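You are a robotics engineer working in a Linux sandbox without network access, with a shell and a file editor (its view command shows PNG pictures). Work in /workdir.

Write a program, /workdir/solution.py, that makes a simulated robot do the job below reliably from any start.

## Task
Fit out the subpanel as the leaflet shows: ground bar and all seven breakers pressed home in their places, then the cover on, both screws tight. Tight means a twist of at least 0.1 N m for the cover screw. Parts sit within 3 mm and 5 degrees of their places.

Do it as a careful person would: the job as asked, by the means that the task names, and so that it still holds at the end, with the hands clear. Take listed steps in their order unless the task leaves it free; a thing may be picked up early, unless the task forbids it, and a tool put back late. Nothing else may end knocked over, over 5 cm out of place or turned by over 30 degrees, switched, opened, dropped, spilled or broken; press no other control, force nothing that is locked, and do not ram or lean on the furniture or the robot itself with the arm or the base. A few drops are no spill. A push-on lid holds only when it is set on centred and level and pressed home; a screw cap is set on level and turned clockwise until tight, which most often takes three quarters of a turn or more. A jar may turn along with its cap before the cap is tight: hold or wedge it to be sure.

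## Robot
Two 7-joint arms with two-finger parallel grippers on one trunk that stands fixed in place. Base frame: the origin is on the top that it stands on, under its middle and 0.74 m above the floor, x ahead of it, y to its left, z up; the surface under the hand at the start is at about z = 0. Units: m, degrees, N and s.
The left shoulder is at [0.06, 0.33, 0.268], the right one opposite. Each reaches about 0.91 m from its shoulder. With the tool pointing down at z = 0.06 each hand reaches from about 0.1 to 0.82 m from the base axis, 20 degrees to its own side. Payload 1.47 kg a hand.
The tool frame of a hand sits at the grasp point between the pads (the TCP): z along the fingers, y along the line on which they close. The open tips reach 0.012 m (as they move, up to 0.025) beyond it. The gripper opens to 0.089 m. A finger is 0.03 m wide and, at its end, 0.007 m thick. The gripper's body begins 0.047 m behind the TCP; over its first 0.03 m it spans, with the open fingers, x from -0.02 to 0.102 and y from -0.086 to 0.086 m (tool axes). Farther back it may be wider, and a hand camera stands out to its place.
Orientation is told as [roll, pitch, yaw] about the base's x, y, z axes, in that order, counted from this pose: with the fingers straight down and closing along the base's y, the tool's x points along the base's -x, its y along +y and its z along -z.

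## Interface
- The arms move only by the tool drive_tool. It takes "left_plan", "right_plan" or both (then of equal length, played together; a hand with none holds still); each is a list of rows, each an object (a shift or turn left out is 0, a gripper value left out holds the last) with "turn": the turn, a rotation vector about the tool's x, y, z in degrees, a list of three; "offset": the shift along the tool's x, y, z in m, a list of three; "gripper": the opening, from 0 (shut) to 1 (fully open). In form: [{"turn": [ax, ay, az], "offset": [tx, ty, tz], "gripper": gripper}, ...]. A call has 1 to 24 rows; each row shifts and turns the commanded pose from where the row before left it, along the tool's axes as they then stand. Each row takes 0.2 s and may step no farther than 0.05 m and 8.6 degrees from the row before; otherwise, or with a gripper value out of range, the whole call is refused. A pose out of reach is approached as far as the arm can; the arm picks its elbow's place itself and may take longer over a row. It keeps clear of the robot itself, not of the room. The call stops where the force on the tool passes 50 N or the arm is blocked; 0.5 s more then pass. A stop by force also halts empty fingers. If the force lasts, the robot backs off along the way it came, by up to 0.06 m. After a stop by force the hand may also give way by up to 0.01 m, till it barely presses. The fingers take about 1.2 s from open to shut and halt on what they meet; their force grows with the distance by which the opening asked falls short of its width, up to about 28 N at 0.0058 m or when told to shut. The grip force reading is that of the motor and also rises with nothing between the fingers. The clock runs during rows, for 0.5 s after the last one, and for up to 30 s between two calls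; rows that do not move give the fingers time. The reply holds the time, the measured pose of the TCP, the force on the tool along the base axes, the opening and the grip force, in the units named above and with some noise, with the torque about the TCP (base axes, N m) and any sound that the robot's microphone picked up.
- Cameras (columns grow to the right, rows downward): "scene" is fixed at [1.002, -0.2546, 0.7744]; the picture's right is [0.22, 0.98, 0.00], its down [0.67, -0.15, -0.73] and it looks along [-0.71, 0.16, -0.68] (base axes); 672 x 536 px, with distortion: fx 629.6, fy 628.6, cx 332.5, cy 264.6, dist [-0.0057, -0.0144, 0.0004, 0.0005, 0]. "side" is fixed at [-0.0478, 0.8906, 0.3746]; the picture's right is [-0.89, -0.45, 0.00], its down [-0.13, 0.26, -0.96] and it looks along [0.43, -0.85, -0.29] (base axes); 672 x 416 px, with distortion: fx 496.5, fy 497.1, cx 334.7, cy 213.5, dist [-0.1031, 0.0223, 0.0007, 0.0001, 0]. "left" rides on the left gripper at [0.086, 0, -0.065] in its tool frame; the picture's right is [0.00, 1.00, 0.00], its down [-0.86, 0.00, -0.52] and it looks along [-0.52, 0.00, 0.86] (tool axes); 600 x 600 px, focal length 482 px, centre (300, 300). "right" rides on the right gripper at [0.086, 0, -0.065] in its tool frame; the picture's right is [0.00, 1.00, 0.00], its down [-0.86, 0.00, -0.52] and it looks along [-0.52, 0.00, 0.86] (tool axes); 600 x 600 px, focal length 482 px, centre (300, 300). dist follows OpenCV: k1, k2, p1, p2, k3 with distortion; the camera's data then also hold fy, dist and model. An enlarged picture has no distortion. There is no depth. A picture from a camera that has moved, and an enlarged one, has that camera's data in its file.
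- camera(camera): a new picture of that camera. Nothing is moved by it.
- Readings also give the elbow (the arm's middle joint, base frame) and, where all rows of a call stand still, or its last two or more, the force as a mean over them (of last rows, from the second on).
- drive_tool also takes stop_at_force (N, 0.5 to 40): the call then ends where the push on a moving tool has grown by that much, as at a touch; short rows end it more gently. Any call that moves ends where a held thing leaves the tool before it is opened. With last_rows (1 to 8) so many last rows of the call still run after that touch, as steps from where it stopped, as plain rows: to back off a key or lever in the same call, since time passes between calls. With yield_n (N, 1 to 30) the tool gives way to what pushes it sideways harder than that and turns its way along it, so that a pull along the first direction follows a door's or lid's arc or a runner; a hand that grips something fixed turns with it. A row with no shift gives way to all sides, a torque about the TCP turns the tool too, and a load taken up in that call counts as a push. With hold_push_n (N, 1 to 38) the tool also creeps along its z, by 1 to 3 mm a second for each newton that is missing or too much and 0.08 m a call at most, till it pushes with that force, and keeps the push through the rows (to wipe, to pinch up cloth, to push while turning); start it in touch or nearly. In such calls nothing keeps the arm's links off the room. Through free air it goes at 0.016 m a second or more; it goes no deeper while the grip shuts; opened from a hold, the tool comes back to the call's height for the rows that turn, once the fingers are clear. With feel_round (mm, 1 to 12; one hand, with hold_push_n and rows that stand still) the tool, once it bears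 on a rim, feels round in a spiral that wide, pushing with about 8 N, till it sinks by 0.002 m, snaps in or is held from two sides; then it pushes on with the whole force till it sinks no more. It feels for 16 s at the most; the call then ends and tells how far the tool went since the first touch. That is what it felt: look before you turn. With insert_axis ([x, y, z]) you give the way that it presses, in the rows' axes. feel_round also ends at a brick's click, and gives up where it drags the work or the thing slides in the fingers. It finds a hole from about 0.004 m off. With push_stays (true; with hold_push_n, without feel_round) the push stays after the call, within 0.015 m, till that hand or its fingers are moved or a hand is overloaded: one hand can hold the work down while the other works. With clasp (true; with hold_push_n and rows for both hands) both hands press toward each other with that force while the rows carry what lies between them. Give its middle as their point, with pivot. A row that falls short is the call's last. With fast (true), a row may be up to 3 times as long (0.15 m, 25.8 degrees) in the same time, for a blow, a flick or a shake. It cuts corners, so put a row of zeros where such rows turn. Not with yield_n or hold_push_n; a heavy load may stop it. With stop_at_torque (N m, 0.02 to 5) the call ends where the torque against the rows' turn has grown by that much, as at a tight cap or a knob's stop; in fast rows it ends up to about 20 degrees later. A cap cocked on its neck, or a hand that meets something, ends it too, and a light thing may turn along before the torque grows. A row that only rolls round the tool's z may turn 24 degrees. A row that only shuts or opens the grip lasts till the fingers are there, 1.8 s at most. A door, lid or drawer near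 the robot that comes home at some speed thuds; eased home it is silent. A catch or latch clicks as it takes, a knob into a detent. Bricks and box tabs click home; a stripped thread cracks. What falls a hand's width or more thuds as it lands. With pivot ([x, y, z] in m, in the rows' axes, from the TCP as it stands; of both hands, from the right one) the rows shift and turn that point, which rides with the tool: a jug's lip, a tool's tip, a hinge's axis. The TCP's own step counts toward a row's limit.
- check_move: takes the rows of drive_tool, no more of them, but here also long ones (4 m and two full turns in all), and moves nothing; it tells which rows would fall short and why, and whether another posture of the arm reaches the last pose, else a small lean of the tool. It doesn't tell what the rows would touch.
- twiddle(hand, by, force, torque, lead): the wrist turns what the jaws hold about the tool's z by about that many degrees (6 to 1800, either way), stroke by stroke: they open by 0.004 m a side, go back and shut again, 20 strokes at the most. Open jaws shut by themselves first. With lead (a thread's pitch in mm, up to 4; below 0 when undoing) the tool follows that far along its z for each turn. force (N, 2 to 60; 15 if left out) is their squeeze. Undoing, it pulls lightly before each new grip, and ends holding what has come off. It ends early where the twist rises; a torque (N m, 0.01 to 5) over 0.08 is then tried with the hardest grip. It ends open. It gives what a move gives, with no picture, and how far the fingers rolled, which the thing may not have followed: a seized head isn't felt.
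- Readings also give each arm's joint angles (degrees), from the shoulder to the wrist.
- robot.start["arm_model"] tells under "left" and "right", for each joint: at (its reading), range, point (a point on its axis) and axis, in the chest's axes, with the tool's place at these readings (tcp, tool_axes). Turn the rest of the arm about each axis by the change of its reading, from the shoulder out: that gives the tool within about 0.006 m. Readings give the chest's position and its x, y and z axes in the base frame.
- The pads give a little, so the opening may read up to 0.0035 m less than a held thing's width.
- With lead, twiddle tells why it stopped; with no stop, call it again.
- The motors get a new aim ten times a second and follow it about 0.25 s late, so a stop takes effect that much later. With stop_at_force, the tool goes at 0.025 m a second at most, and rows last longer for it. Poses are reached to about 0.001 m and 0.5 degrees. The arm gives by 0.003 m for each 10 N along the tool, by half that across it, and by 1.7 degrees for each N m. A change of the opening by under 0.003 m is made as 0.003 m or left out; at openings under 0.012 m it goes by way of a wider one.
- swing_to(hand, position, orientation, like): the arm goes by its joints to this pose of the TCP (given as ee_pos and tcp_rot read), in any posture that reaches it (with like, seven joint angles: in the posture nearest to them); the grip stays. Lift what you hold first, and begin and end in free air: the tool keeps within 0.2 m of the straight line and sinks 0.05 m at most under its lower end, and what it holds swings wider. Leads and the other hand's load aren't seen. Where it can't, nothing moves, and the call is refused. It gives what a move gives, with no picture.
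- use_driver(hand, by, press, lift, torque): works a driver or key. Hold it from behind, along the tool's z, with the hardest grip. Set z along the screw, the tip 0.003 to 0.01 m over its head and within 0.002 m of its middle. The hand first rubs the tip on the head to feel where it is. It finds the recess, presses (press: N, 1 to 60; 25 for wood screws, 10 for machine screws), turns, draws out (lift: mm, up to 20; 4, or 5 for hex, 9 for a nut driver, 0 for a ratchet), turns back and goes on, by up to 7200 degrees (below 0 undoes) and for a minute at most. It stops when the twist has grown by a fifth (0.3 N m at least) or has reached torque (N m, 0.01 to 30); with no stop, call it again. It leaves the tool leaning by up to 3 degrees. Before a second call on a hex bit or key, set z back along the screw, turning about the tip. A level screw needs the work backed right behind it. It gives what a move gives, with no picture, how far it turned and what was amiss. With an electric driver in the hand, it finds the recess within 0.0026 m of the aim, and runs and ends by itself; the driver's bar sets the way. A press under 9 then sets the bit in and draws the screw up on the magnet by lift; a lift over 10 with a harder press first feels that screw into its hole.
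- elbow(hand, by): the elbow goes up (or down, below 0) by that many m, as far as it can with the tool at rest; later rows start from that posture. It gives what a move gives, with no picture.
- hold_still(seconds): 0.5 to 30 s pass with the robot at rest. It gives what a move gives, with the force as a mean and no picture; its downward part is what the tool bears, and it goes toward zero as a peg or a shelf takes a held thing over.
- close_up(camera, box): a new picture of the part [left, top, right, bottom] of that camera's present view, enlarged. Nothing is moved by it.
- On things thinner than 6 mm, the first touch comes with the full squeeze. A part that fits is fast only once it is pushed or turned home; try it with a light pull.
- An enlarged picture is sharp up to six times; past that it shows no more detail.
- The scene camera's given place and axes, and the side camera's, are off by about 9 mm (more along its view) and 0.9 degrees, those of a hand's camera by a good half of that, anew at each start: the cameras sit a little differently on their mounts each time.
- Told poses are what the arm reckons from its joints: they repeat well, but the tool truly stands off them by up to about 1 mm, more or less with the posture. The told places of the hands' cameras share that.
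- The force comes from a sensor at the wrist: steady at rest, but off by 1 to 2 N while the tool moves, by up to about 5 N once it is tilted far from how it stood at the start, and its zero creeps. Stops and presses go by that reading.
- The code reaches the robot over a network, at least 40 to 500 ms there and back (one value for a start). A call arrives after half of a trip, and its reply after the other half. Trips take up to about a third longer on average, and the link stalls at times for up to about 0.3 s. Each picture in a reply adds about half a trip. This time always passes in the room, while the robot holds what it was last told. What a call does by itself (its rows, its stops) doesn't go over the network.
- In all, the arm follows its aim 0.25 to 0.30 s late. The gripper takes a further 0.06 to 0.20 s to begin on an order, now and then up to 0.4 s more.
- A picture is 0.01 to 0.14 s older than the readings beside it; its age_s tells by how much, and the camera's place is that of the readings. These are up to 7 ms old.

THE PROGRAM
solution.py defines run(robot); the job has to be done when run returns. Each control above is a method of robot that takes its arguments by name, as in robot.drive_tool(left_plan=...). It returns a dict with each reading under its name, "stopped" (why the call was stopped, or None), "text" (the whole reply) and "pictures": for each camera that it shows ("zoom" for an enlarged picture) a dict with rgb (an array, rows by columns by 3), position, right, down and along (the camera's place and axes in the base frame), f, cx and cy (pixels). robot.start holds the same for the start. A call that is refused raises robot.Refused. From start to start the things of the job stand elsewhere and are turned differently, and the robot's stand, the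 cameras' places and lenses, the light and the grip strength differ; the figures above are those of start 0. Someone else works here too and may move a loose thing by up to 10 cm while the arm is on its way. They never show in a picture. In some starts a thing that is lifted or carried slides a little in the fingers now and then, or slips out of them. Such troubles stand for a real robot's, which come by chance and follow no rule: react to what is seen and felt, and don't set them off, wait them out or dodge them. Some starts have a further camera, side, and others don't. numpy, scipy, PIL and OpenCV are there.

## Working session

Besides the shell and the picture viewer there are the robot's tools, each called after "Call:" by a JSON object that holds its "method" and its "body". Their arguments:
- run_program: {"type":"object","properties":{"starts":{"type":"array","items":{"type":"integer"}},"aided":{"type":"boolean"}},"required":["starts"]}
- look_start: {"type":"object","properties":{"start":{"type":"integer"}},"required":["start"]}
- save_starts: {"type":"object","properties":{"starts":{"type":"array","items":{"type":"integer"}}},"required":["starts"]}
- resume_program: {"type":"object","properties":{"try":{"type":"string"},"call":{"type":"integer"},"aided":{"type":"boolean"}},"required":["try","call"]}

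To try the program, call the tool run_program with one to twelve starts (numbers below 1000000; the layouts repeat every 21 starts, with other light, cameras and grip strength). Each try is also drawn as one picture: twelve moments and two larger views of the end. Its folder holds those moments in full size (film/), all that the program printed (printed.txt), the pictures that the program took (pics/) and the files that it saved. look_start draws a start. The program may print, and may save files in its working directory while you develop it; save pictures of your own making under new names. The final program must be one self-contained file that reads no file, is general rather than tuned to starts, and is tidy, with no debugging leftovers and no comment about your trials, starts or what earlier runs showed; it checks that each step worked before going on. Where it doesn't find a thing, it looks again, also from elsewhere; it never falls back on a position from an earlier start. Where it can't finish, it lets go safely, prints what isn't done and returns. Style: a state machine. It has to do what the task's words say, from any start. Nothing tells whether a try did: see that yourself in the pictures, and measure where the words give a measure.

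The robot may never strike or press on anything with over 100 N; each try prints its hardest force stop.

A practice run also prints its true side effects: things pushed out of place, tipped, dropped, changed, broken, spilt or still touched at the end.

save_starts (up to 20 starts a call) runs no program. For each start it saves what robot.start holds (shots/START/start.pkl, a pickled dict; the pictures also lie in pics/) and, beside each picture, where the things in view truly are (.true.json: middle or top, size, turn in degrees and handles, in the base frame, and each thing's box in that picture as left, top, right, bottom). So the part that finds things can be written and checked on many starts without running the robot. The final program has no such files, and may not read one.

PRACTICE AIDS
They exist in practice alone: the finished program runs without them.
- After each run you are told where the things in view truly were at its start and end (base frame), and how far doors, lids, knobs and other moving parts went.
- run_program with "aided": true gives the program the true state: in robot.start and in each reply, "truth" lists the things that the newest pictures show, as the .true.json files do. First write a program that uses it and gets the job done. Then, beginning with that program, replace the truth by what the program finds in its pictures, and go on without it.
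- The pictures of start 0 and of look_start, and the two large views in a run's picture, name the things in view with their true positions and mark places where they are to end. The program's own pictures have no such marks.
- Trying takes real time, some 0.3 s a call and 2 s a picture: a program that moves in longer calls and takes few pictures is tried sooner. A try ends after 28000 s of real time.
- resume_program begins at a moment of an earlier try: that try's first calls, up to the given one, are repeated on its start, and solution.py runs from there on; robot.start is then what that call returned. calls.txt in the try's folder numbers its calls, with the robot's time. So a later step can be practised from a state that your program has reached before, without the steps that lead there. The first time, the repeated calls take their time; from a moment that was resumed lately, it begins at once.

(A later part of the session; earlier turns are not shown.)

```bash
cd /workdir/dev/src; cat 42_search.py 45_world.py 48_grasps.py
```

```text
# ------------------------------------------------------------------------------------------------
# Searching pictures for things
# ------------------------------------------------------------------------------------------------

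class TopView:
    """A level grid over an area ([low, high] in x and y), onto which pictures are laid."""

    def __init__(self, area, height, cell):
        self.origin, self.cell = np.r_[area[0], height], cell
        self.size = tuple(np.round((np.asarray(area[1]) - area[0]) / cell).astype(int).tolist())

    def points(self, columns, rows):
        return self.origin + self.cell * np.stack([columns, rows, 0 * rows], -1)

    def lay(self, shot, image, blockers):
        """The image on the grid, and where on it no blocker is in front or behind."""
        camera = shot.camera
        lens = np.array([[shot.focal, 0, shot.centre[0] - 0.5], [0, shot.focal, shot.centre[1] - 0.5], [0, 0, 1]])
        grid = np.array([(self.cell, 0, 0), (0, self.cell, 0), self.origin - camera[:3, 3]]).T
        image = blurred(image, 0.4 * self.cell * shot.focal / max(camera[2, 3] - self.origin[2], 0.1))
        laid = cv2.warpPerspective(image, lens @ camera[:3, :3].T @ grid, self.size,
                                   flags=cv2.INTER_LINEAR | cv2.WARP_INVERSE_MAP, borderMode=cv2.BORDER_REPLICATE)
        stride = max(4 * MM / self.cell, 1.0)
        probes = self.points(*np.meshgrid(*(np.linspace(0, n - 1, int(n / stride)) for n in self.size)))
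        pixels = shot.project(probes)
        seen = shot.inside(pixels, 4)
        seen[seen] = shot.sees(shot.on_level(pixels[seen], 0.5 * MM), blockers)
        return laid, cv2.resize(seen.astype(np.float32), self.size) > 0.9


def screw_outline():
    """Its ends count most, as they tell a screw from a piece of a screwdriver's shaft."""
    corner = np.array([(-12, -2.5), (8, -2.5), (7.7, -5.2), (12, -5.2), (12, 5.2), (7.7, 5.2), (8, 2.5), (-12, 2.5)])
    corner = np.c_[corner, np.full(8, 5.5)] * MM
    spacings = np.array([2, 1, 2, 1.2, 2, 1, 2, 0.6]) * MM
    return np.vstack([line_marks(a, b, spacing, np.cross((0, 0, 1), b - a) / np.linalg.norm(b - a))
                      for a, b, spacing in zip(corner, np.roll(corner, -1, 0), spacings)])


class Outline(NamedTuple):
    """How a kind of thing is told from above."""
    marks: np.ndarray       # its level edges, with the way to the side where `feature` is higher
    cell: float
    yaws: range
    least: float            # the score from which a match counts
    lies: tuple = ()        # (axis upward, added yaw) of the poses that are then fitted and compared
    feature: str = "cool"


OUTLINES = {
    "panel": Outline(rectangle_marks(-82, 82, -135, 135, 58, 10, 1), 5 * MM, range(0, 180, 3), 0.45,
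                     (("+z", 0), ("+z", 180))),
    "cover": Outline(np.vstack([rectangle_marks(-86, 86, -139, 139, 2, 10, 1),
                                rectangle_marks(-21.7, 21.7, -112.5, 112.5, 2, 10, -1)]), 5 * MM, range(0, 180, 3), 0.45,
                     (("+z", 0), ("+z", 180))),
    "bar": Outline(rectangle_marks(-7, 7, -55, 55, 13, 4, 1), 2.5 * MM, range(0, 180, 4), 0.65,
                   (("+z", 0), ("-z", 0), ("+x", 0), ("-x", 0))),
    "screw": Outline(screw_outline(), 1.2 * MM, range(0, 360, 10), 0.6),
    "leaflet": Outline(line_marks((0, -0.21, 0), (0, 0.21, 0), 8 * MM, (1, 0, 0)), 5 * MM, range(-30, 31), 0.75),
    "block": Outline(np.vstack([rectangle_marks(-45, 45, -16, 16, 14, 5, 1), circle_marks(-22, 0, 14, 3.5, 12, -1),
                                circle_marks(22, 0, 14, 3.5, 12, -1)]), 2 * MM, range(0, 180, 5), 0.55, (), "bright"),
}


def match_outline(outline, shots, area, blockers, count):
    """The best places, as (score, x, y, yaw), where the pictures show this outline."""
    marks, cell = outline.marks, outline.cell
    reach = int(np.linalg.norm(marks[:, :2], axis=1).max() / cell) + 2
    view = TopView(area + [[-reach * cell], [reach * cell]], marks[0, 2], cell)
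    total, views = 0, 0
    for shot in shots:
        laid, seen = view.lay(shot, getattr(shot, outline.feature), blockers)
        slope = np.dstack(np.gradient(blurred(laid, 0.7))[::-1])
        total += seen[..., None] * slope / np.sqrt((slope ** 2).sum(-1, keepdims=True) + 0.03 ** 2)
        views += seen[..., None]
    field = (total / np.maximum(views, 1)).astype(np.float32)
    best, best_yaw = -1.0, 0
    for yaw in outline.yaws:
        spin = turn("z", yaw)[:2, :2].T
        columns, rows = np.round(marks[:, :2] @ spin / cell).astype(int).T + reach
        kernel = np.zeros((2 * reach + 1, 2 * reach + 1, 2), np.float32)
        np.add.at(kernel, (rows, columns), marks[:, 6:8] @ spin / len(marks))
        score = cv2.matchTemplate(field, kernel, cv2.TM_CCORR)
        best, best_yaw = np.maximum(score, best), np.where(score > best, yaw, best_yaw)
    found = []
    while len(found) < count and best.max() > outline.least:
        row, column = np.unravel_index(best.argmax(), best.shape)
        x, y, _ = view.points(column + reach, row + reach)
        found.append((float(best[row, column]), x, y, float(best_yaw[row, column])))
        cv2.circle(best, (int(column), int(row)), reach, -1.0, -1)
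    return found


def ramp(value, width):
    return np.clip(value / width, -1, 1)


def breaker_evidence(shot, colour):
    """For each pixel, from -1 to 1: is it a breaker's dark body, and is it a cap of this colour?"""
    red, green, blue = np.moveaxis(shot.level, -1, 0)
    tests = {"red": (red - green - 0.55, 0.5 - green + blue), "yellow": (2 * green - red - blue - 0.45, red - green + 0.1),
             "blue": (blue - red - 0.38, blue - green - 0.12), "green": (green - red - 0.22, green - blue - 0.1)}
    cap = ramp(np.minimum(*tests[colour]), 0.1)
    body = ramp(shot.inky - np.percentile(shot.inky[::4, ::4], 25) - 0.75, 0.35)
    return np.dstack([np.minimum(body, -cap), cap])


def silhouette(shape, T, shot, view, origin, size):
    """Where a breaker's dark parts and its cap would show on a patch of the grid."""
    mask = np.zeros((size, size, 2), np.float32)
    corners = shot.on_level(shot.project(apply(T, corners_of(shape.boxes))), view.origin[2])
    corners = np.round(16 * ((corners - view.origin)[..., :2] / view.cell - origin)).astype(np.int32)
    eye_height = (shot.camera[:3, 3] - T[:3, 3]) @ T[:3, 2]
    for k in np.argsort(-np.abs(np.clip(eye_height, *shape.boxes[:, :, 2].T) - eye_height)):
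        cv2.fillConvexPoly(mask, cv2.convexHull(corners[k]), (0, 1) if k == 1 else (1, 0), shift=4)
    return mask


def agreement(colour, T, shots, blockers):
    """From -1 to 1: how well the pictures' colours bear out a breaker at this pose."""
    shape = SHAPES[colour]
    middle = apply(T, shape.middle)
    view = TopView(middle[:2] + [[-0.07], [0.07]], middle[2], 1 * MM)
    total, area = np.zeros(2), np.zeros(2)
    for shot in shots:
        laid, seen = view.lay(shot, breaker_evidence(shot, colour), blockers)
        mask = silhouette(shape, T, shot, view, 0, len(laid)) * seen[..., None]
        total += (mask * laid).sum((0, 1))
        area += mask.sum((0, 1))
    return total / np.maximum(area, 300)


def rough_breakers(colour, cap, shot, blockers, count=3):
    """The resting poses that best explain the colours round a cap seen at this place."""
    shape, size, slack = SHAPES[colour], 72, 6
    view = TopView(cap[:2] + [[-0.084], [0.084]], cap[2], 2 * MM)
    laid, seen = view.lay(shot, breaker_evidence(shot, colour), blockers)
    laid = laid * seen[..., None] * np.float32((1, 3))
    found = []
    for up, yaws in (("-y", 360), ("+z", 180), ("+x", 360)):
        lies = []
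        for yaw in range(0, yaws, 10):
            T = shape.resting(up, yaw=yaw)
            centre = apply(T, shape.boxes[1].mean(0))
            T = shift(*shot.on_level(shot.project(cap), centre[2]) - centre) @ T
            scores = cv2.matchTemplate(laid, silhouette(shape, T, shot, view, slack, size), cv2.TM_CCORR)
            _, score, _, place = cv2.minMaxLoc(scores)
            lies.append((score, shift(*(np.array(place) - slack) * view.cell) @ T))
        found += [lie for k, lie in enumerate(lies) if lie[0] >= max(lies[k - 1][0], lies[(k + 1) % len(lies)][0])]
    return [T for _, T in sorted(found, key=lambda lie: -lie[0])[:count]]


def find_breakers(colour, shots, area, others):
    """The poses of the breakers of this colour that rest in the area."""
    shape, blockers = SHAPES[colour], Solids(others)
    view = TopView(area, 0.025, 2 * MM)
    caps = []
    for shot in shots:
        laid, seen = view.lay(shot, breaker_evidence(shot, colour)[..., 1], blockers)
        _, _, stats, centres = cv2.connectedComponentsWithStats(np.uint8(seen & (laid > 0)))
        caps += [(view.points(*centre), shot) for cells, centre in zip(stats[1:, 4], centres[1:]) if 60 < cells < 1500]
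    found = []
    for cap, shot in sorted(caps, key=lambda c: np.linalg.norm(c[1].project(c[0]) - c[1].size / 2)):
        if Solids([(T, shape.boxes) for T in found]).hide(shot.on_level(shot.project(cap[None]), 0), shot.camera[:3, 3])[0]:
            continue
        witnesses = [s for s in shots if s.sees(cap[None], blockers)[0]]
        fits = [fit(shape, T, witnesses, others=others, radii=NEAR) for T in rough_breakers(colour, cap, shot, blockers)]
        T, share = max(fits, key=lambda result: result[1])
        colours = agreement(colour, T, witnesses, blockers)
        if share + colours.min() / 2 > 0.62:
            found.append(T)
    return found


def search(kind, shots, area, others, count=1):
    """The things of this kind that the pictures show in the area, the clearest first."""
    shape, outline = SHAPES[kind], OUTLINES.get(kind)
    if outline is None:
        poses = find_breakers(kind, shots, area, others)
    else:
        poses = []
        for _, x, y, yaw in match_outline(outline, shots, area, Solids(others), count + 2 * bool(outline.lies)):
            lies = [shape.resting(up, x, y, yaw + more) for up, more in outline.lies]
            T, share = best_fit(shape, lies, shots, others) if lies else (shape.resting("+z", x, y, yaw), 1.0)
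            if share > outline.least:
                poses.append(T)
    things = [Thing(kind, T) for T in poses[:count]]
    for thing in things:
        thing.settle(shots, others)
    return things


def clutter_near(place, shot, known):
    """Boxes round whatever the picture shows near this place that is neither bench nor a known thing."""
    view = TopView(place[:2] + [[-0.11], [0.11]], 1 * MM, 2 * MM)
    laid, seen = view.lay(shot, np.dstack([shot.inky, shot.level[..., 0] - shot.bright, shot.bright]), Solids(known))
    seen = cv2.erode(np.uint8(seen), np.ones((5, 5)))
    if not seen.any():
        return []
    inky, redness, bright = np.moveaxis(laid - np.median(laid[seen > 0], axis=0), -1, 0)
    foreign = seen * np.uint8((inky > 0.6) | ((redness > 0.35) & (bright > -0.8)))
    _, labels, stats, _ = cv2.connectedComponentsWithStats(foreign)
    foreign *= stats[labels, 4] > 18
    thick = cv2.morphologyEx(foreign, cv2.MORPH_OPEN, np.ones((7, 7)))
    boxes = []
    for mask, height in ((foreign - thick, 0.013), (thick, 0.033)):
        for row, cells in enumerate(np.maximum(mask[0::2], mask[1::2])):
            for first, last in np.flatnonzero(np.diff(np.r_[0, cells, 0])).reshape(-1, 2):
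                corners = view.points(np.array([first, last]) - 0.5, 2 * row + np.array([-0.5, 1.5]))
                boxes.append(np.c_[corners[:, :2], (0, height)])
    return boxes


# ------------------------------------------------------------------------------------------------
# What is known of the bench
# ------------------------------------------------------------------------------------------------

def column(radius, low, high):
    """Three boxes that enclose an upright cylinder (mm)."""
    return np.array([box_mm(-a * radius, a * radius, -b * radius, b * radius, low, high)
                     for a, b in ((1, 0.5), (0.5, 1), (0.87, 0.87))])


def slab(height):
    return np.eye(4), [box_mm(-400, 1100, -1400, 1400, -100, height / MM)]


TRUNK = [(np.eye(4), np.vstack([column(50, 0, 75), [box_mm(-110, 85, -30, 30, 70, 125)]])),
         (shift(z=0.1) @ turn("y", -12), column(26, 0, 900))]
ARM_BASE = np.vstack([column(64, 0, 15), column(52, 0, 150), column(44, 150, 340), [box_mm(-105, 0, -35, 35, 0, 75)]])
SHOULDER = column(105, 160, 380)


class World:
    def __init__(self, shoulders):
        self.robot = TRUNK + [(shift(*shoulder[:2]), ARM_BASE) for shoulder in shoulders]
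        self.panel = self.leaflet = None
        self.loose = []

    def things(self):
        return [thing for thing in (self.panel, self.leaflet) if thing] + self.loose

    def all_of(self, kind):
        return [thing for thing in self.loose if thing.kind == kind]

    def work_area(self):
        y = self.panel.T[1, 3]
        return np.array([(-0.04, y - 0.5), (0.71, y + 0.55)])

    def blockers(self, without=None):
        """What may stand between a camera and the bench."""
        return self.robot + [thing.solid for thing in self.things() if thing is not without]

    def keep_out(self):
        """Space that belongs to the neighbouring work, or that has not been looked at yet."""
        if self.leaflet is None:
            return [box_mm(0, 1100, -1400, 1400, 0, 150), box_mm(470, 1100, -1400, 1400, 0, 270)]
        y = self.panel.T[1, 3] / MM
        return [box_mm(730, 1100, -1400, y + 280, 0, 250), box_mm(130, 730, -1400, y - 530, 0, 150),
                box_mm(500, 730, -1400, y - 480, 0, 270)]

    def obstacles(self, without=None):
        return [(np.eye(4), self.keep_out())] + self.blockers(without)



# ------------------------------------------------------------------------------------------------
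# The ways to hold each part
# ------------------------------------------------------------------------------------------------

class Grasp(NamedTuple):
    G: np.ndarray           # the tool's pose in the thing's frame
    width: float
    cost: float = 0.0
    play: float = 0.014     # by how much the fingers open beyond the width
    slack: float = 0.004    # by how much a good hold may differ from the width

    @property
    def opening(self):
        return min(self.width + self.play, OPEN)


def pinches(closing, width, centre, approaches, depths, cost=0.0, aside=0.0):
    """Grasps across an axis, in mm and degrees, with the camera on either side.

    The `approaches` are turns about that axis, counted from straight down (from y, if it is z).
    The tips end `depths` past the centre and `aside` from it. A shallower hold costs more.
    """
    y, first = np.eye(3)["xyz".index(closing)], np.array((0, 1, 0) if closing == "z" else (0, 0, -1))
    grasps = []
    for angle, depth in itertools.product(approaches, depths):
        z = turn(closing, angle)[:3, :3] @ first
        x = np.cross(y, z)
        G = pose(np.array([x, y, z]).T, (np.array(centre) + depth * z + aside * x) * MM - tip_reach(width * MM) * z)
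        grasps += [Grasp(G @ turn("z", way), width * MM, cost + 0.3 * depths.index(depth)) for way in (0, 180)]
    return grasps


def breaker_grasps(shape):
    """Final: by the ends of the cap, tips on the shoulders and clear of the slot before."""
    thickness = np.ptp(shape.bounds[:, 1]) / MM
    final = pinches("x", 40, (0, -3.5, 45.2), [0], [0])
    sideways = [angle + lean for angle in (90, 270) for lean in (0, -15, 15, -30, 30, -45, 45)]
    upright = [angle + lean for angle in (0, 180) for lean in (0, -15, 15, -30, 30)]
    others = (pinches("x", 74, (0, 0, 23), [0, 180] + sideways, [2, -3, -thickness / 4 - 2])
              + pinches("y", thickness, (0, 0, 23), range(0, 360, 30), [0, -10])
              + pinches("z", 59.8, (14, 0, 29.9), [0, 180], [2, -3], 1.0)
              + [grasp for x in (-37, 37) for grasp in pinches("z", 45, (x, 0, 22.5), upright, [2, -3], 2.0)])
    return final, others


def low_pinches(lying, place, yaws, width, cost, slack=0.004):
    """Grasps for a tight spot: the lowest corners of the leaning fingers take a lying thing at `place` (mm)."""
    grasps = []
    for yaw, (lean, aside), way in itertools.product(yaws, ((0, 5), (15, 6), (30, 2.5), (44, 0)), (0, 180)):
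        T = (shift(place[0] * MM, place[1] * MM, 1.2 * MM) @ turn("z", yaw) @ shift(x=aside * MM) @ turn("y", lean)
             @ shift(x=-15 * MM, z=tip_reach(width * MM)) @ turn("z", way) @ DOWN)
        grasps.append(Grasp(inverse(lying) @ T, width * MM, cost, slack=slack))
    return grasps


def bar_grasps(shape):
    """Final: by its top alone, since the fingers are too thick to follow it down beside the panel's wall."""
    final = pinches("x", 12, (0, 0, 8.5), [0], [0])
    others = pinches("x", 12, (0, 0, 8), [90, 270], [-33], 1.0) + pinches("z", 16, (0, 0, 8), [0, 180], [-33], 1.0)
    for y in (0, -20, 20, -38, 38):
        others += pinches("x", 12, (0, y, 8), [0, 180], [6], abs(y) / 70)
        others += pinches("z", 16, (0, y, 8), [90, 270], [4.3], abs(y) / 70)
    for (up, width), end in itertools.product((("+z", 12), ("-z", 12), ("+x", 16), ("-x", 16)), (-1, 1)):
        others += low_pinches(shape.resting(up), (0, 47 * end), [90 * end], width, 3.0)
    return final, others


def screw_grasps(shape):
    """It is picked by the head with the shank standing out, taken by the shank, then by the head from behind."""
    final = [grasp for axis in "xy" for grasp in pinches(axis, 10.5, (0, 0, 15), [0], [0])]
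    others = pinches("y", 5.2, (0, 0, 10), [180], [0])
    for lean in (0, 10, 20):
        others += pinches("y", 10.5, (0, 0, 22), [-81.3 - lean], [4.5, 3.6, 2.7], lean / 20, -10.5)
    lying = shape.resting("+z")
    others += low_pinches(lying, (10, 0), (0, 180), 10.5, 1.0) + low_pinches(lying, (-3, 0), (0, 180), 5.2, 1.5)
    others += low_pinches(lying, (0, 0), (90, 270), 24, 1.5)
    others += low_pinches(lying, (4, 0), (-25, 25, 155, 205), 18, 3.0, 0.015)
    return final, others


DRAWN_BACK = np.array([shift(z=-z) for z in (0, 0.012, 0.025, 0.045)])


class Holds:
    """A part's grasps: the `final` ones in which it can be fitted, and the `others`."""

    def __init__(self, shape, final, others=(), give=0.005):
        own = Solids([(np.eye(4), shape.boxes)])
        self.final, self.give = final, give
        self.others = [grasp for grasp in others
                       if own.gap_to_boxes(grasp.G @ DRAWN_BACK, hand_boxes(grasp.width + 2 * MM)).min() > 0]

    def is_final(self, grasp):
        """Whether this is a final grasp, even if the part has slid out of it by up to `give`."""
        tips = shift(z=tip_reach(grasp.width))
        offsets = [inverse(final.G @ tips) @ grasp.G @ tips for final in self.final]
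        return any(np.hypot(*T[:2, 3]) < 7 * MM and -self.give < T[2, 3] < 4 * MM and angle_between(T, np.eye(4)) < 12
                   for T in offsets)


def beside(held, grasps, gap=3 * MM):
    """Those grasps that the other hand can take while one holds, and that let that one draw back."""
    staying = Solids([(held.G, hand_boxes(held.width))])
    leaving = Solids([(held.G @ back, hand_boxes(held.opening)) for back in DRAWN_BACK])
    free = []
    for (width, opening), alike in itertools.groupby(grasps, lambda grasp: (grasp.width, grasp.opening)):
        alike = list(alike)
        poses = np.array([grasp.G for grasp in alike])
        coming = staying.gap_to_boxes((poses[:, None] @ DRAWN_BACK).reshape(-1, 4, 4), hand_boxes(opening), 2 * gap)
        gaps = np.hstack([coming.reshape(len(alike), -1), leaving.gap_to_boxes(poses, hand_boxes(width), 2 * gap)])
        free += itertools.compress(alike, gaps.min(1) > gap)
    return free


HOLDS = {colour: Holds(SHAPES[colour], *breaker_grasps(SHAPES[colour]), give=0.009) for colour in BREAKERS}
HOLDS["bar"] = Holds(SHAPES["bar"], *bar_grasps(SHAPES["bar"]))
HOLDS["screw"] = Holds(SHAPES["screw"], *screw_grasps(SHAPES["screw"]))
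HOLDS["cover"] = Holds(SHAPES["cover"], [grasp for lean in (0, -15, 15, -30, 30) for grasp in pinches(
    "x", 13.5, (45, 0, 7.5 + 13 * np.sin(np.radians(abs(lean)))), [lean], [0], abs(lean) / 15)], give=0.009)
```

```bash
cd /workdir/dev/src; cat 50_hand.py 55_mover.py 56_worker.py
```

```text
# ------------------------------------------------------------------------------------------------
# The robot's controls
# ------------------------------------------------------------------------------------------------

class Setback(Exception):
    """A step did not work as planned; the state machine looks again and tries anew."""


class Refusal(Setback):
    """The robot has refused a call, and nothing has moved."""


class Link:
    """Calls the robot and keeps its latest readings."""

    def __init__(self, robot):
        self.robot = robot
        self.readings = dict(robot.start)
        self.snaps = 0      # how often something was heard to snap home

    def call(self, control, **arguments):
        try:
            reply = getattr(self.robot, control)(**arguments)
        except self.robot.Refused as refusal:
            raise Refusal(f"{control} was refused: {refusal}") from None
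        if "time_s" in reply:
            self.readings = reply
        self.snaps += any(line.startswith("heard") and ("snap" in line or "click" in line) for line in reply["text"].splitlines())
        return reply


class Hand:
    """One arm with its gripper and camera."""

    def __init__(self, link, name):
        self.link, self.name = link, name
        self.arm = Arm(name, link.robot.start)
        self.mount = CAMERA_MOUNT.copy()

    def reading(self, key):
        return np.array(self.link.readings[f"{self.name}_{key}"], float)

    @property
    def tool(self):
        return shift(*self.reading("ee_pos")) @ turn("xyz", self.reading("tcp_rot")) @ DOWN

    @property
    def q(self):
        return np.radians(self.reading("joint angles"))

    @property
    def opening(self):
        return float(self.reading("opening"))

    def drive(self, rows, **options):
        return self.link.call("drive_tool", **{f"{self.name}_plan": rows}, **options)

    def line(self, target, step=0.03, **options):
        """Move the tool straight to the target. Gives the reason if the move was stopped."""
        here, rows = self.tool, []
        count = int(max(distance(here, target) / step, angle_between(here, target) / 7.5)) + 1
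        for a, b in itertools.pairwise(between(here, target, k / count) for k in range(count + 1)):
            move = inverse(a) @ b
            spin = Rotation.from_matrix(move[:3, :3]).as_rotvec(degrees=True)
            rows.append({"offset": move[:3, 3].tolist(), "turn": spin.tolist()})
        for first in range(0, len(rows), 24):
            stopped = self.drive(rows[first:first + 24], **options)["stopped"]
            if stopped:
                return stopped
        return None

    def swing(self, q):
        """Go to a posture by the joints."""
        T = self.arm.layout(q[None])[0][0]
        angles = Rotation.from_matrix((T @ DOWN)[:3, :3]).as_euler("xyz", degrees=True)
        stopped = self.link.call("swing_to", hand=self.name, position=T[:3, 3].tolist(),
                                 orientation=angles.tolist(), like=np.degrees(q).tolist())["stopped"]
        if stopped:
            raise Setback(f"the {self.name} arm was stopped on its way: {stopped}")

    def grip(self, opening):
        return self.drive([{"gripper": float(np.clip(opening / OPEN, 0, 1))}])

    def rest(self, seconds=0.5):
        return self.link.call("hold_still", seconds=seconds)

    def in_view(self):
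        """Parts of the robot, other than the fingers, that may show in a picture."""
        return []

    def look(self, at=None, span=None):
        """A picture; with `at` and `span` (m), enlarged round that place."""
        if at is not None:
            local = apply(inverse(self.tool @ self.mount), at)
            focal = self.link.robot.start["pictures"][self.name]["f"]
            half = float(np.clip(focal * span / 2 / local[2], 50, 300))
            middle = np.clip(300 + focal * local[:2] / local[2], half, 600 - half)
            box = np.round(np.r_[middle - half, middle + half]).astype(int).tolist()
            picture = self.link.call("close_up", camera=self.name, box=box)["pictures"]["zoom"]
        else:
            picture = self.link.call("camera", camera=self.name)["pictures"][self.name]
        return Shot(picture, self, self.reading("ee_pos"), self.opening, self.in_view())


# ------------------------------------------------------------------------------------------------
# Free postures, and ways between them
# ------------------------------------------------------------------------------------------------

MARGIN = 0.03       # the gap kept from everything on the way


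class Mover(Hand):
    """A hand that plans its own way past what stands on the bench and past its partner."""

    def __init__(self, link, name):
        super().__init__(link, name)
        self.world = self.partner = None
        self.load = self.grasp = None
        self.dice = np.random.default_rng(0)

    def links(self, q):
        centres, radius = self.arm.layout(q[None])[1][0], self.arm.ball_radius
        return np.eye(4), np.stack([centres - 0.9 * radius[:, None], centres + 0.9 * radius[:, None]], 1)

    def body(self, q=None):
        tool = self.tool if q is None else self.arm.layout(q[None])[0][0]
        held = [(tool @ inverse(self.grasp.G), self.load.shape.boxes)] if self.load else []
        return [self.links(self.q if q is None else q), (tool, hand_boxes(self.opening)), *held]

    def in_view(self):
        return [self.links(self.q), *self.partner.body()[:2]]

    def room(self, *more, floor=0.04, without=None):
        """What this arm keeps clear of. Small things may lie anywhere on the bench, hence the floor."""
        shoulder = shift(*self.partner.arm.shoulder[:2]), SHOULDER
        return Solids([*self.world.obstacles(without), shoulder, slab(floor), *more])

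    def arm_gap(self, q, room):
        """For each posture, how near the arm's links come to the room or to its own hand."""
        T, balls = self.arm.layout(q)
        radius = self.arm.ball_radius
        upper = np.einsum("nki,nij->nkj", balls[:, :6] - T[:, None, :3, 3], T[:, :3, :3])
        own = Solids([(np.eye(4), hand_boxes(OPEN)[:-1])]).gap_to_points(upper) - radius[:6] + 0.02
        return np.hstack([room.gap_to_points(balls[:, 3:]) - radius[3:], own]).min(1)

    def hand_gap(self, T, room, opening=None):
        """For each pose of the tool, how near the hand and its load come to the room."""
        gaps = [room.gap_to_boxes(T, hand_boxes(self.opening if opening is None else opening))]
        if self.load:
            gaps.append(room.gap_to_boxes(T @ inverse(self.grasp.G), self.load.shape.boxes))
        return np.hstack(gaps).min(1)

    def clearance(self, q, room):
        return np.minimum(self.arm_gap(q, room), self.hand_gap(self.arm.layout(q)[0], room))

    def postures(self, targets, room, then=None):
        """For each target the easiest posture with the arm clear, and its cost (infinite if there is none).

        With `then`, the arm also has to get from there to these poses.
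        """
        swivels = (0, 0.7, -0.7, 1.4, -1.4)
        q = np.vstack([self.arm.seeds(np.asarray(targets), swivel) for swivel in swivels])
        cost, first = np.zeros(len(q)), None
        for goals in (targets,) if then is None else (targets, then):
            q, reached = self.arm.solve(np.tile(goals, (len(swivels), 1, 1)), q)
            gaps = self.arm_gap(q, room)
            strain = self.arm.strain(q) + 30 * np.maximum(MARGIN - gaps, 0)
            cost = np.maximum(cost, np.where(reached & (gaps > 0.008), strain, np.inf))
            first = q if first is None else first
        cost = (cost + 0.08 * np.linalg.norm(first - self.q, axis=1)).reshape(len(swivels), -1)
        best = cost.argmin(0), np.arange(len(targets))
        return first.reshape(len(swivels), -1, 7)[best], cost[best]

    def route(self, goal, room, shunned):
        """Postures to swing through: the shortest chain of free legs that does not set out for a `shunned` one."""
        ends = np.array([self.q, goal])
        tools = self.arm.layout(ends)[0]
        end_gaps = self.clearance(ends, room)

        def free(a, b):
            q = np.linspace(a, b, int(np.abs(a - b).max() / 0.05) + 3)
            away = np.linalg.norm(self.arm.layout(q)[0][:, None, :3, 3] - tools[:, :3, 3], axis=2)
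            needed = np.minimum(end_gaps - 0.3 * np.abs(end_gaps) - 0.002 + 0.2 * away, MARGIN).min(1)
            return (self.clearance(q, room) >= needed).all()

        if not shunned and free(*ends):
            return [goal]
        drawn_back = [move for T in tools for back in (0.06, 0.15) for move in (T @ shift(z=-back), raised(T, back))]
        stops = self.arm.solve(np.array(drawn_back), np.repeat(ends, 4, axis=0))[0]
        blends = ends[0] + self.dice.random((80, 1)) * (ends[1] - ends[0]) + self.dice.normal(0, 0.35, (80, 7))
        stops = np.vstack([stops, np.clip(blends - (0, 0.4, 0, 0, 0, 0, 0), *(self.arm.limits.T * 0.95))])
        usable = self.arm.strain(stops) < max(self.arm.strain(ends).max() + 1, 5)
        nodes = np.vstack([ends, stops[usable & (self.clearance(stops, room) > min(end_gaps.min(), MARGIN))]])
        length = np.linalg.norm(nodes[:, None] - nodes, axis=2) + 0.5
        for stop in shunned:
            length[0, np.abs(nodes - stop).max(1) < 0.5 * np.abs(ends[0] - stop).max()] = 0
        checked = set()
        while len(checked) < 250:
            before = dijkstra(length, indices=0, return_predecessors=True)[1]
            if before[1] < 0:
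                break
            chain = [1]
            while chain[0] != 0:
                chain.insert(0, before[chain[0]])
            for leg in zip(chain, chain[1:]):
                if leg not in checked:
                    checked.add(leg)
                    if not free(*nodes[list(leg)]):
                        length[leg] = 0
                        break
            else:
                return list(nodes[chain[1:]])
        return None

    def pieces(self, start, end):
        """The stops that cut a leg into pieces that swing_to takes as straight enough."""
        path = np.linspace(start, end, 13)
        points = self.arm.layout(path)[0][:, :3, 3]
        bow = np.linalg.norm(points - np.linspace(points[0], points[-1], 13), axis=1).max()
        if bow > 0.15 or min(points[0, 2], points[-1, 2]) - points[:, 2].min() > 0.035:
            return self.pieces(start, path[6]) + self.pieces(path[6], end)
        return [end]

    def follow(self, leg):
        """Swing along one leg. False if the arm has taken up another posture on the way."""
        for stop in self.pieces(self.q, leg):
            self.swing(stop)
            if np.abs(self.q - stop).max() > 0.7:
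                return False
        return True

    def travel(self, goal, meeting=False):
        """Go to a posture. Unless the hands are to meet, the partner makes way if it has to."""
        target, shunned = self.arm.layout(goal[None])[0][0], []
        crowded = self.clearance(goal[None], Solids(self.partner.body()))[0] < MARGIN
        for _ in range(5):
            if crowded and not meeting:
                self.partner.park()
            chain = self.route(goal, self.room(*self.partner.body()), shunned)
            crowded = not chain
            for leg in chain or ():
                try:
                    if not self.follow(leg):
                        break
                except Refusal:
                    crowded, shunned = True, shunned + [leg]
                    break
            if distance(self.tool, target) < 5 * MM and angle_between(self.tool, target) < 3:
                return
        raise Refusal(f"the {self.name} arm finds no free way")

    def park(self):
        side = np.sign(self.arm.shoulder[1])
        place = shift(0.3, side * 0.55, 0.36) @ turn("z", 180 + side * 40) @ DOWN
        if distance(self.tool, place) > 0.02:
            self.travel(self.postures([place], Solids())[0][0], meeting=True)

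    def viewpoint(self, target, away, slants=(0, 15, -15, 31, 45), yaws=range(0, 360, 30), wanted=None):
        """The cost of the best posture from which the camera looks at the target, and that posture.

        A slant is the camera's angle from the vertical; the first one listed is preferred. The
        more of the `wanted` points are in view, the better.
        """
        choices = list(itertools.product(yaws, slants))
        cameras = np.array([shift(*target) @ turn("z", yaw) @ turn("y", CAMERA_LEAN - slant) @ DOWN
                            @ pose(CAMERA_MOUNT[:3, :3]) @ shift(z=-away) for yaw, slant in choices])
        tools, room = cameras @ inverse(CAMERA_MOUNT), self.room()
        q, cost = self.postures(tools, room)
        cost[self.hand_gap(tools, room, OPEN) < MARGIN / 2] = np.inf
        wanted = target + 0.03 * (CORNERS[::2] - (0.5, 0.5, 0)) if wanted is None else wanted
        for k in np.flatnonzero(np.isfinite(cost)):
            local = apply(inverse(cameras[k]), wanted)
            blockers = Solids(self.world.blockers() + [self.links(q[k]), (tools[k], finger_boxes(OPEN)[:4])])
            seen = (np.abs(local[:, :2]).max(1) < 0.58 * local[:, 2]) & ~blockers.hide(wanted, cameras[k, :3, 3])
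            cost[k] += 6 * (1 - seen.mean()) + ((choices[k][1] - slants[0]) / 22) ** 2
        return cost.min(), q[cost.argmin()]


# ------------------------------------------------------------------------------------------------
# Handling things
# ------------------------------------------------------------------------------------------------

SLIDES = [np.eye(4), shift(z=5 * MM), shift(x=5 * MM), shift(x=-5 * MM), shift(z=-5 * MM), shift(z=10 * MM),
          turn("y", 10), turn("y", -10)]


class Worker(Mover):
    """A hand that closes in on things, holds them and lets them go."""

    def __init__(self, link, name):
        super().__init__(link, name)
        self.way_out = None     # the pose to which it draws back from close quarters
        self.holding_at = 0.0

    @property
    def held(self):
        """The pose of the load."""
        return self.tool @ inverse(self.grasp.G)

    def look_at(self, thing):
        """A picture of the thing, enlarged if the thing is small."""
        return self.look(thing.middle, 0.09) if thing.kind == "screw" else self.look()

    def reach(self, target, within, **options):
        """Move straight, and once more if the arm's friction has left it short. Gives the reason of a stop."""
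        stopped = self.line(target, **options)
        if not stopped and distance(self.tool, target) > within:
            stopped = self.line(target, **options)
        return stopped

    def move(self, target, within=3 * MM, **options):
        stopped = self.reach(target, within, **options)
        if stopped or distance(self.tool, target) > 5 * MM:
            raise Setback(f"the {self.name} hand was stopped: {stopped or 'it is out of reach'}")

    def adjust(self, target, within=0.4 * MM):
        """A small move that should touch nothing."""
        if distance(self.tool, target) > 0.035 or angle_between(self.tool, target) > 20:
            raise Setback(f"the {self.name} hand is too far from where it should be")
        self.move(target, within, stop_at_force=12.0)

    def feel(self, target, force=4.0, step=4 * MM):
        """Go gently towards the target until something is touched. Gives the way that is left."""
        self.reach(target, 0.6 * MM, step=step, stop_at_force=force)
        return distance(self.tool, target)

    def close_in(self, start, target):
        """Go from the start of a straight approach to its end, and remember the way out."""
        self.way_out = self.tool
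        self.adjust(start, 2 * MM)
        self.way_out = start
        if self.feel(target) > 2 * MM:
            raise Setback(f"something is in the way of the {self.name} hand")

    def back_out(self):
        way_out, self.way_out = self.way_out, None
        if way_out is not None:
            self.move(way_out)

    def close_on(self, thing, grasp):
        self.grip(0)
        if abs(self.opening - grasp.width) > grasp.slack:
            closed_to = self.opening
            self.grip(grasp.opening)
            raise Setback(f"the {self.name} hand has missed the {thing.name} and closed to {closed_to / MM:.0f} mm")
        self.load, self.grasp, self.holding_at = thing, grasp, self.opening

    def still_holds(self):
        return self.opening > max(self.holding_at - 4 * MM, 2 * MM)

    def let_go(self):
        """Open and draw back. Gives the thing that was held."""
        thing, grasp = self.load, self.grasp
        thing.T = self.held
        self.load = self.grasp = None
        self.grip(grasp.opening)
        self.back_out()
        return thing

    def locate_load(self, shot):
        """The load's pose by a picture. It is sought farther off only if it is not where it should be."""
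        thing, shape = self.load, self.load.shape
        if not self.still_holds():
            raise Setback(f"the {thing.name} has left the {self.name} hand")
        pads = self.tool @ shift(z=tip_reach(self.opening) - 5 * MM)
        skew = 2.0 if thing.kind == "screw" else 0.6
        others = [self.world.panel.solid]
        thing.T, share = fit(shape, self.held, [shot], spread(1, 1, 1, skew, 1.5, skew), pads, NEAR, others)
        needed = max(share + 0.12, 0.55)
        for slide in SLIDES if share < 0.75 else ():
            start = pads @ slide @ inverse(pads) @ self.held
            T, found = fit(shape, start, [shot], spread(3, 1, 3, skew, 5, skew), pads, WIDE, others)
            if found > needed:
                thing.T, share, needed = T, found, found + 0.03
        if share < 0.35:
            thing.T = self.held
        elif share > 0.6:
            thing.settle([shot], others)
        return thing.T

    def measure_grasp(self, viewer=None):
        """See, by its own camera or by the viewer's, how the load sits between the fingers. Gives the picture."""
        self.load.T = self.held
        shot = (viewer or self).look_at(self.load)
        self.grasp = self.grasp._replace(G=inverse(self.locate_load(shot)) @ self.tool)
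        return shot

    def press(self, until):
        """Push along the tool, harder if need be, until that many snaps have been heard. Then ease off."""
        for force in (30.0, 38.0, 38.0):
            self.drive([{}] * 8, hold_push_n=force)
            if self.link.snaps >= until:
                break
        self.drive([{}] * 6, hold_push_n=2.0)
```

```bash
cd /workdir/dev/src; cat 58_plans.py 59_survey.py
```

```text
# ------------------------------------------------------------------------------------------------
# Choosing how to pick a thing up, and where the hands meet to pass it on
# ------------------------------------------------------------------------------------------------

HOVER = 0.06        # how far from a grasp the hand stops for its last look
APPROACH = 0.085    # and how far above a seat


class Plan(NamedTuple):
    cost: float
    hand: Mover
    grasp: Grasp
    posture: np.ndarray
    seat: np.ndarray = None


def cheapest(plans, what):
    best = min(plans, key=lambda plan: plan.cost, default=None)
    if best is None or not np.isfinite(best.cost):
        raise Setback(f"there is no way to {what}")
    return best


def ways_to_seat(hand, step, grasps):
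    """Plans that bring a part, held in one of these grasps, to its seat."""
    options = [(grasp, step.seat @ step.entry @ turn("z", yaw)) for grasp in grasps for yaw in step.yaws]
    targets, room = np.array([hand.world.panel.T @ seat @ grasp.G for grasp, seat in options]), hand.room(floor=0)
    postures, strains = hand.postures(raised(targets, APPROACH), room, targets)
    gaps = Solids([hand.world.panel.solid]).gap_to_boxes(targets, hand_boxes(grasps[0].width))[:, 2:].min(1)
    return [Plan(grasp.cost + strain, hand, grasp, q, seat)
            for (grasp, seat), strain, q, gap in zip(options, strains, postures, gaps) if np.isfinite(strain) and gap > 0]


class Handling:
    """For one step: the grasps in which each hand can fit the part, and those from which it can take one."""

    def __init__(self, step, hands, fitters):
        self.holds, self.finals, self.vices = HOLDS[step.kind], {}, {}
        for hand in hands:
            plans = ways_to_seat(hand, step, self.holds.final) if hand in fitters else []
            best = {id(plan.grasp): plan for plan in sorted(plans, key=lambda plan: -plan.cost)}.values()
            self.finals[hand] = [plan.grasp._replace(cost=plan.cost) for plan in best]
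            self.vices[hand] = [grasp for grasp in self.holds.others if beside(grasp, self.finals[hand])]

    def onward(self, hand, grasp):
        """The grasps that the partner may take next, and the handovers that are then still to come."""
        finals = beside(grasp, self.finals[hand.partner])
        if finals:
            return finals, 0
        fitter = hand if self.finals[hand] else hand.partner
        return beside(grasp, self.vices[fitter]), 1 if fitter is hand else 2

    def effort(self, hand, grasp):
        """The cost of all that lies between this grasp and the seat."""
        for final in self.finals[hand]:
            if final.G is grasp.G:
                return final.cost
        grasps, more = self.onward(hand, grasp)
        return grasp.cost + (1.3 * (1 + more) + min(grasp.cost for grasp in grasps) + 0.5 * more if grasps else 8)


def ways_to_pick(hand, thing, clutter, handling):
    """Plans for the grasps that the hand can lower onto the thing."""
    room, litter = hand.room(floor=-0.05, without=thing), Solids([(np.eye(4), clutter)])
    options = []
    for grasp in handling.holds.final + handling.holds.others:
        T = thing.T @ grasp.G
        lean = tilt_of(T @ DOWN)
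        if lean > 47 or apply(T, corners_of(finger_boxes(grasp.width)))[..., 2].min() < 0.6 * MM:
            continue
        effort = None
        for narrow in (0.0, 0.006):
            tried = grasp._replace(play=grasp.play - narrow)
            boxes = hand_boxes(tried.opening)
            gap = room.gap_to_boxes(np.array([T, raised(T, HOVER / 2), raised(T, HOVER)]), boxes).min()
            if gap > 1.5 * MM:
                effort = effort or handling.effort(hand, grasp)
                tight = 250 * (narrow + max(0.008 - gap, 0)) + 5 * (litter.gap_to_boxes(T[None], boxes).min() < 1.5 * MM)
                options.append((effort + lean / 20 + tight, tried))
    if not options:
        return []
    targets = np.array([thing.T @ grasp.G for _, grasp in options])
    postures, strains = hand.postures(raised(targets, HOVER), hand.room(floor=0), targets)
    return [Plan(cost + strain, hand, grasp, q) for (cost, grasp), strain, q in zip(options, strains, postures)]


def plan_meeting(giver, taker, grasps):
    """The giver's posture and the taker's plan for passing the load on with one of these grasps."""
    world, dice, count = giver.world, giver.dice, 30000
    giver_room, taker_room = giver.room(), taker.room()
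    choice = dice.integers(len(grasps), size=count)
    places = np.tile(np.eye(4), (count, 1, 1))
    places[:, :3, :3] = Rotation.random(count, dice).as_matrix()
    places[:, :3, 3] = dice.uniform((0.2, -0.3, 0.12), (0.45, 0.3, 0.3), (count, 3))
    gives, takes = places @ giver.grasp.G, places @ np.array([grasp.G for grasp in grasps])[choice]

    # Should the load slip, it had better fall a short way, and onto the bench beside the panel.
    aside = np.abs(apply(inverse(world.panel.T), places[:, :3, 3])[:, 1])
    cost = np.array([grasp.cost for grasp in grasps])[choice] + 5 * places[:, 2, 3] + 2 * ((aside < 0.19) | (aside > 0.42))
    rough = cost.copy()
    for hand, T in ((giver, gives), (taker, takes)):
        wrist = T[:, :3, 3] - 0.25 * T[:, :3, 2]
        rough += 8 * np.linalg.norm(wrist - (0.33, 0.75 * hand.arm.shoulder[1], 0.36), axis=1)
    keep = np.argsort(rough)[:1000]
    gaps = np.minimum(giver.hand_gap(gives[keep], giver_room), taker.hand_gap(takes[keep], taker_room, OPEN))
    keep = keep[gaps > MARGIN / 2][:120]
    gives, takes, back = gives[keep], takes[keep], shift(z=-HOVER)
    giving, giver_strain = giver.postures(gives, giver_room, gives @ back)
    taking, taker_strain = taker.postures(takes @ back, taker_room, takes)
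    cost = cost[keep] + giver_strain + taker_strain
    for k in np.argsort(cost)[:np.isfinite(cost).sum()]:
        closed_in = taker.arm.solve(takes[k:k + 1], taking[k:k + 1])[0]
        if min(taker.arm_gap(closed_in, Solids(giver.body(giving[k])))[0],
               giver.arm_gap(giving[k:k + 1], Solids(taker.body(closed_in[0])))[0]) > MARGIN / 2:
            return giving[k], Plan(cost[k], taker, grasps[choice[keep[k]]], taking[k])
    raise Setback("the hands find no place to meet")


def places_to_set_down(hand):
    """Poses of the tool, with postures above them, that lay the load down in the open; the best first."""
    world, shape, G = hand.world, hand.load.shape, hand.grasp.G
    upright = (turn("z", 180) @ DOWN @ inverse(G))
    upright = shift(*-apply(upright, shape.middle)) @ upright
    upright = raised(upright, -min(apply(upright, corners_of(shape.boxes))[..., 2].min(),
                                   apply(upright @ G, corners_of(finger_boxes(hand.opening)))[..., 2].min()))
    lies = [T for T in (shape.resting(up) for up in shape.ups) if tilt_of(T @ G @ DOWN) < 55]
    lying = min(lies, key=lambda T: tilt_of(T @ G @ DOWN), default=upright)
    low, high = world.work_area()
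    spots = np.mgrid[0.2:0.56:0.03, low[1] + 0.1:high[1] - 0.1:0.03, 0.03:0.04].reshape(3, -1).T
    room = hand.room(floor=-0.2)
    cost = 4 * np.linalg.norm(spots - hand.tool[:3, 3], axis=1) + 60 * np.maximum(0.09 + shape.radius - room.gap_to_points(spots), 0)
    places = []
    while len(places) < 6 and np.isfinite(cost.min()):
        spot = spots[cost.argmin()]
        cost[np.linalg.norm(spots - spot, axis=1) < 0.05] = np.inf
        targets = np.array([shift(*spot[:2]) @ turn("z", yaw) @ lying @ G for yaw in range(0, 360, 30)])
        postures, strains = hand.postures(raised(targets, HOVER + 0.02), room, targets)
        strains[hand.hand_gap(targets, room, hand.grasp.opening) < 0.01] = np.inf
        if np.isfinite(strains.min()):
            places.append((targets[strains.argmin()], postures[strains.argmin()]))
    return places


# ------------------------------------------------------------------------------------------------
# Looking round
# ------------------------------------------------------------------------------------------------

def go_and_see(hands, target, away, **options):
    """Bring the camera that gets there best to a view of the target. Gives its hand, or None."""
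    views = [(*hand.viewpoint(np.asarray(target, float), away, **options), hand) for hand in hands]
    for cost, posture, hand in sorted(views, key=lambda view: view[0]):
        with contextlib.suppress(Refusal):
            if np.isfinite(cost):
                hand.travel(posture)
                return hand
    return None


class Survey:
    """Pictures of the work area, each taken where most is still unseen, beginning near `first`."""

    def __init__(self, world, hands, first=None):
        self.world, self.hands, self.shots = world, hands, []
        low, high = world.work_area()
        grid = np.mgrid[low[0]:high[0]:0.03, low[1]:high[1]:0.03].reshape(2, -1).T
        self.points = np.c_[grid, np.full(len(grid), 4 * MM)]
        self.near = np.abs(grid[:, None] - grid).max(-1) < 0.2
        self.need = np.ones(len(grid))
        if first is not None:
            self.need += 20 * (np.linalg.norm(grid - first[:2], axis=1) < 0.13)

    def extend(self):
        """Take the next picture. False once there is no more to see."""
        blockers = Solids(self.world.blockers())
        above = self.points + np.arange(0, 0.27, 0.03)[:, None, None] * (0, 0, 1)
        self.need[blockers.gap_to_points(above).min(0) < 8 * MM] = 0
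        while True:
            gain = self.near @ self.need
            if gain.max() < 6:
                return False
            group = self.near[gain.argmax()] & (self.need > 0)
            target = np.average(self.points[group], axis=0, weights=self.need[group])
            self.need[group] *= 0.4
            hand = go_and_see(self.hands, target, 0.45, wanted=self.points[group])
            if hand:
                self.shots.append(hand.look())
                self.need[self.shots[-1].sees(self.points, blockers, 25)] = 0
                return True


CALIBRATION_VIEWS = (((0, 0, 0), 0.40, 180, 0), ((0, -0.07, 0), 0.36, 200, -10), ((-0.015, 0.06, 0), 0.34, 180, 25),
                     ((0, 0, 0), 0.36, 90, -5), ((0, 0, 0), 0.34, -100, 35))       # target, distance, yaw, slant


def views_of_panel(hand):
    """Pictures of the panel from different sides, slants and distances."""
    panel, shots = hand.world.panel.T, []
    ahead = heading(panel[:3, 3] - hand.arm.shoulder)
    for target, away, yaw, slant in CALIBRATION_VIEWS:
        if go_and_see([hand], apply(panel, target), away, slants=slant + np.array([0, 12, -12, 24]),
                      yaws=ahead + yaw + np.array([0, 15, -15])):
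            shots.append(hand.look())
    return shots
```

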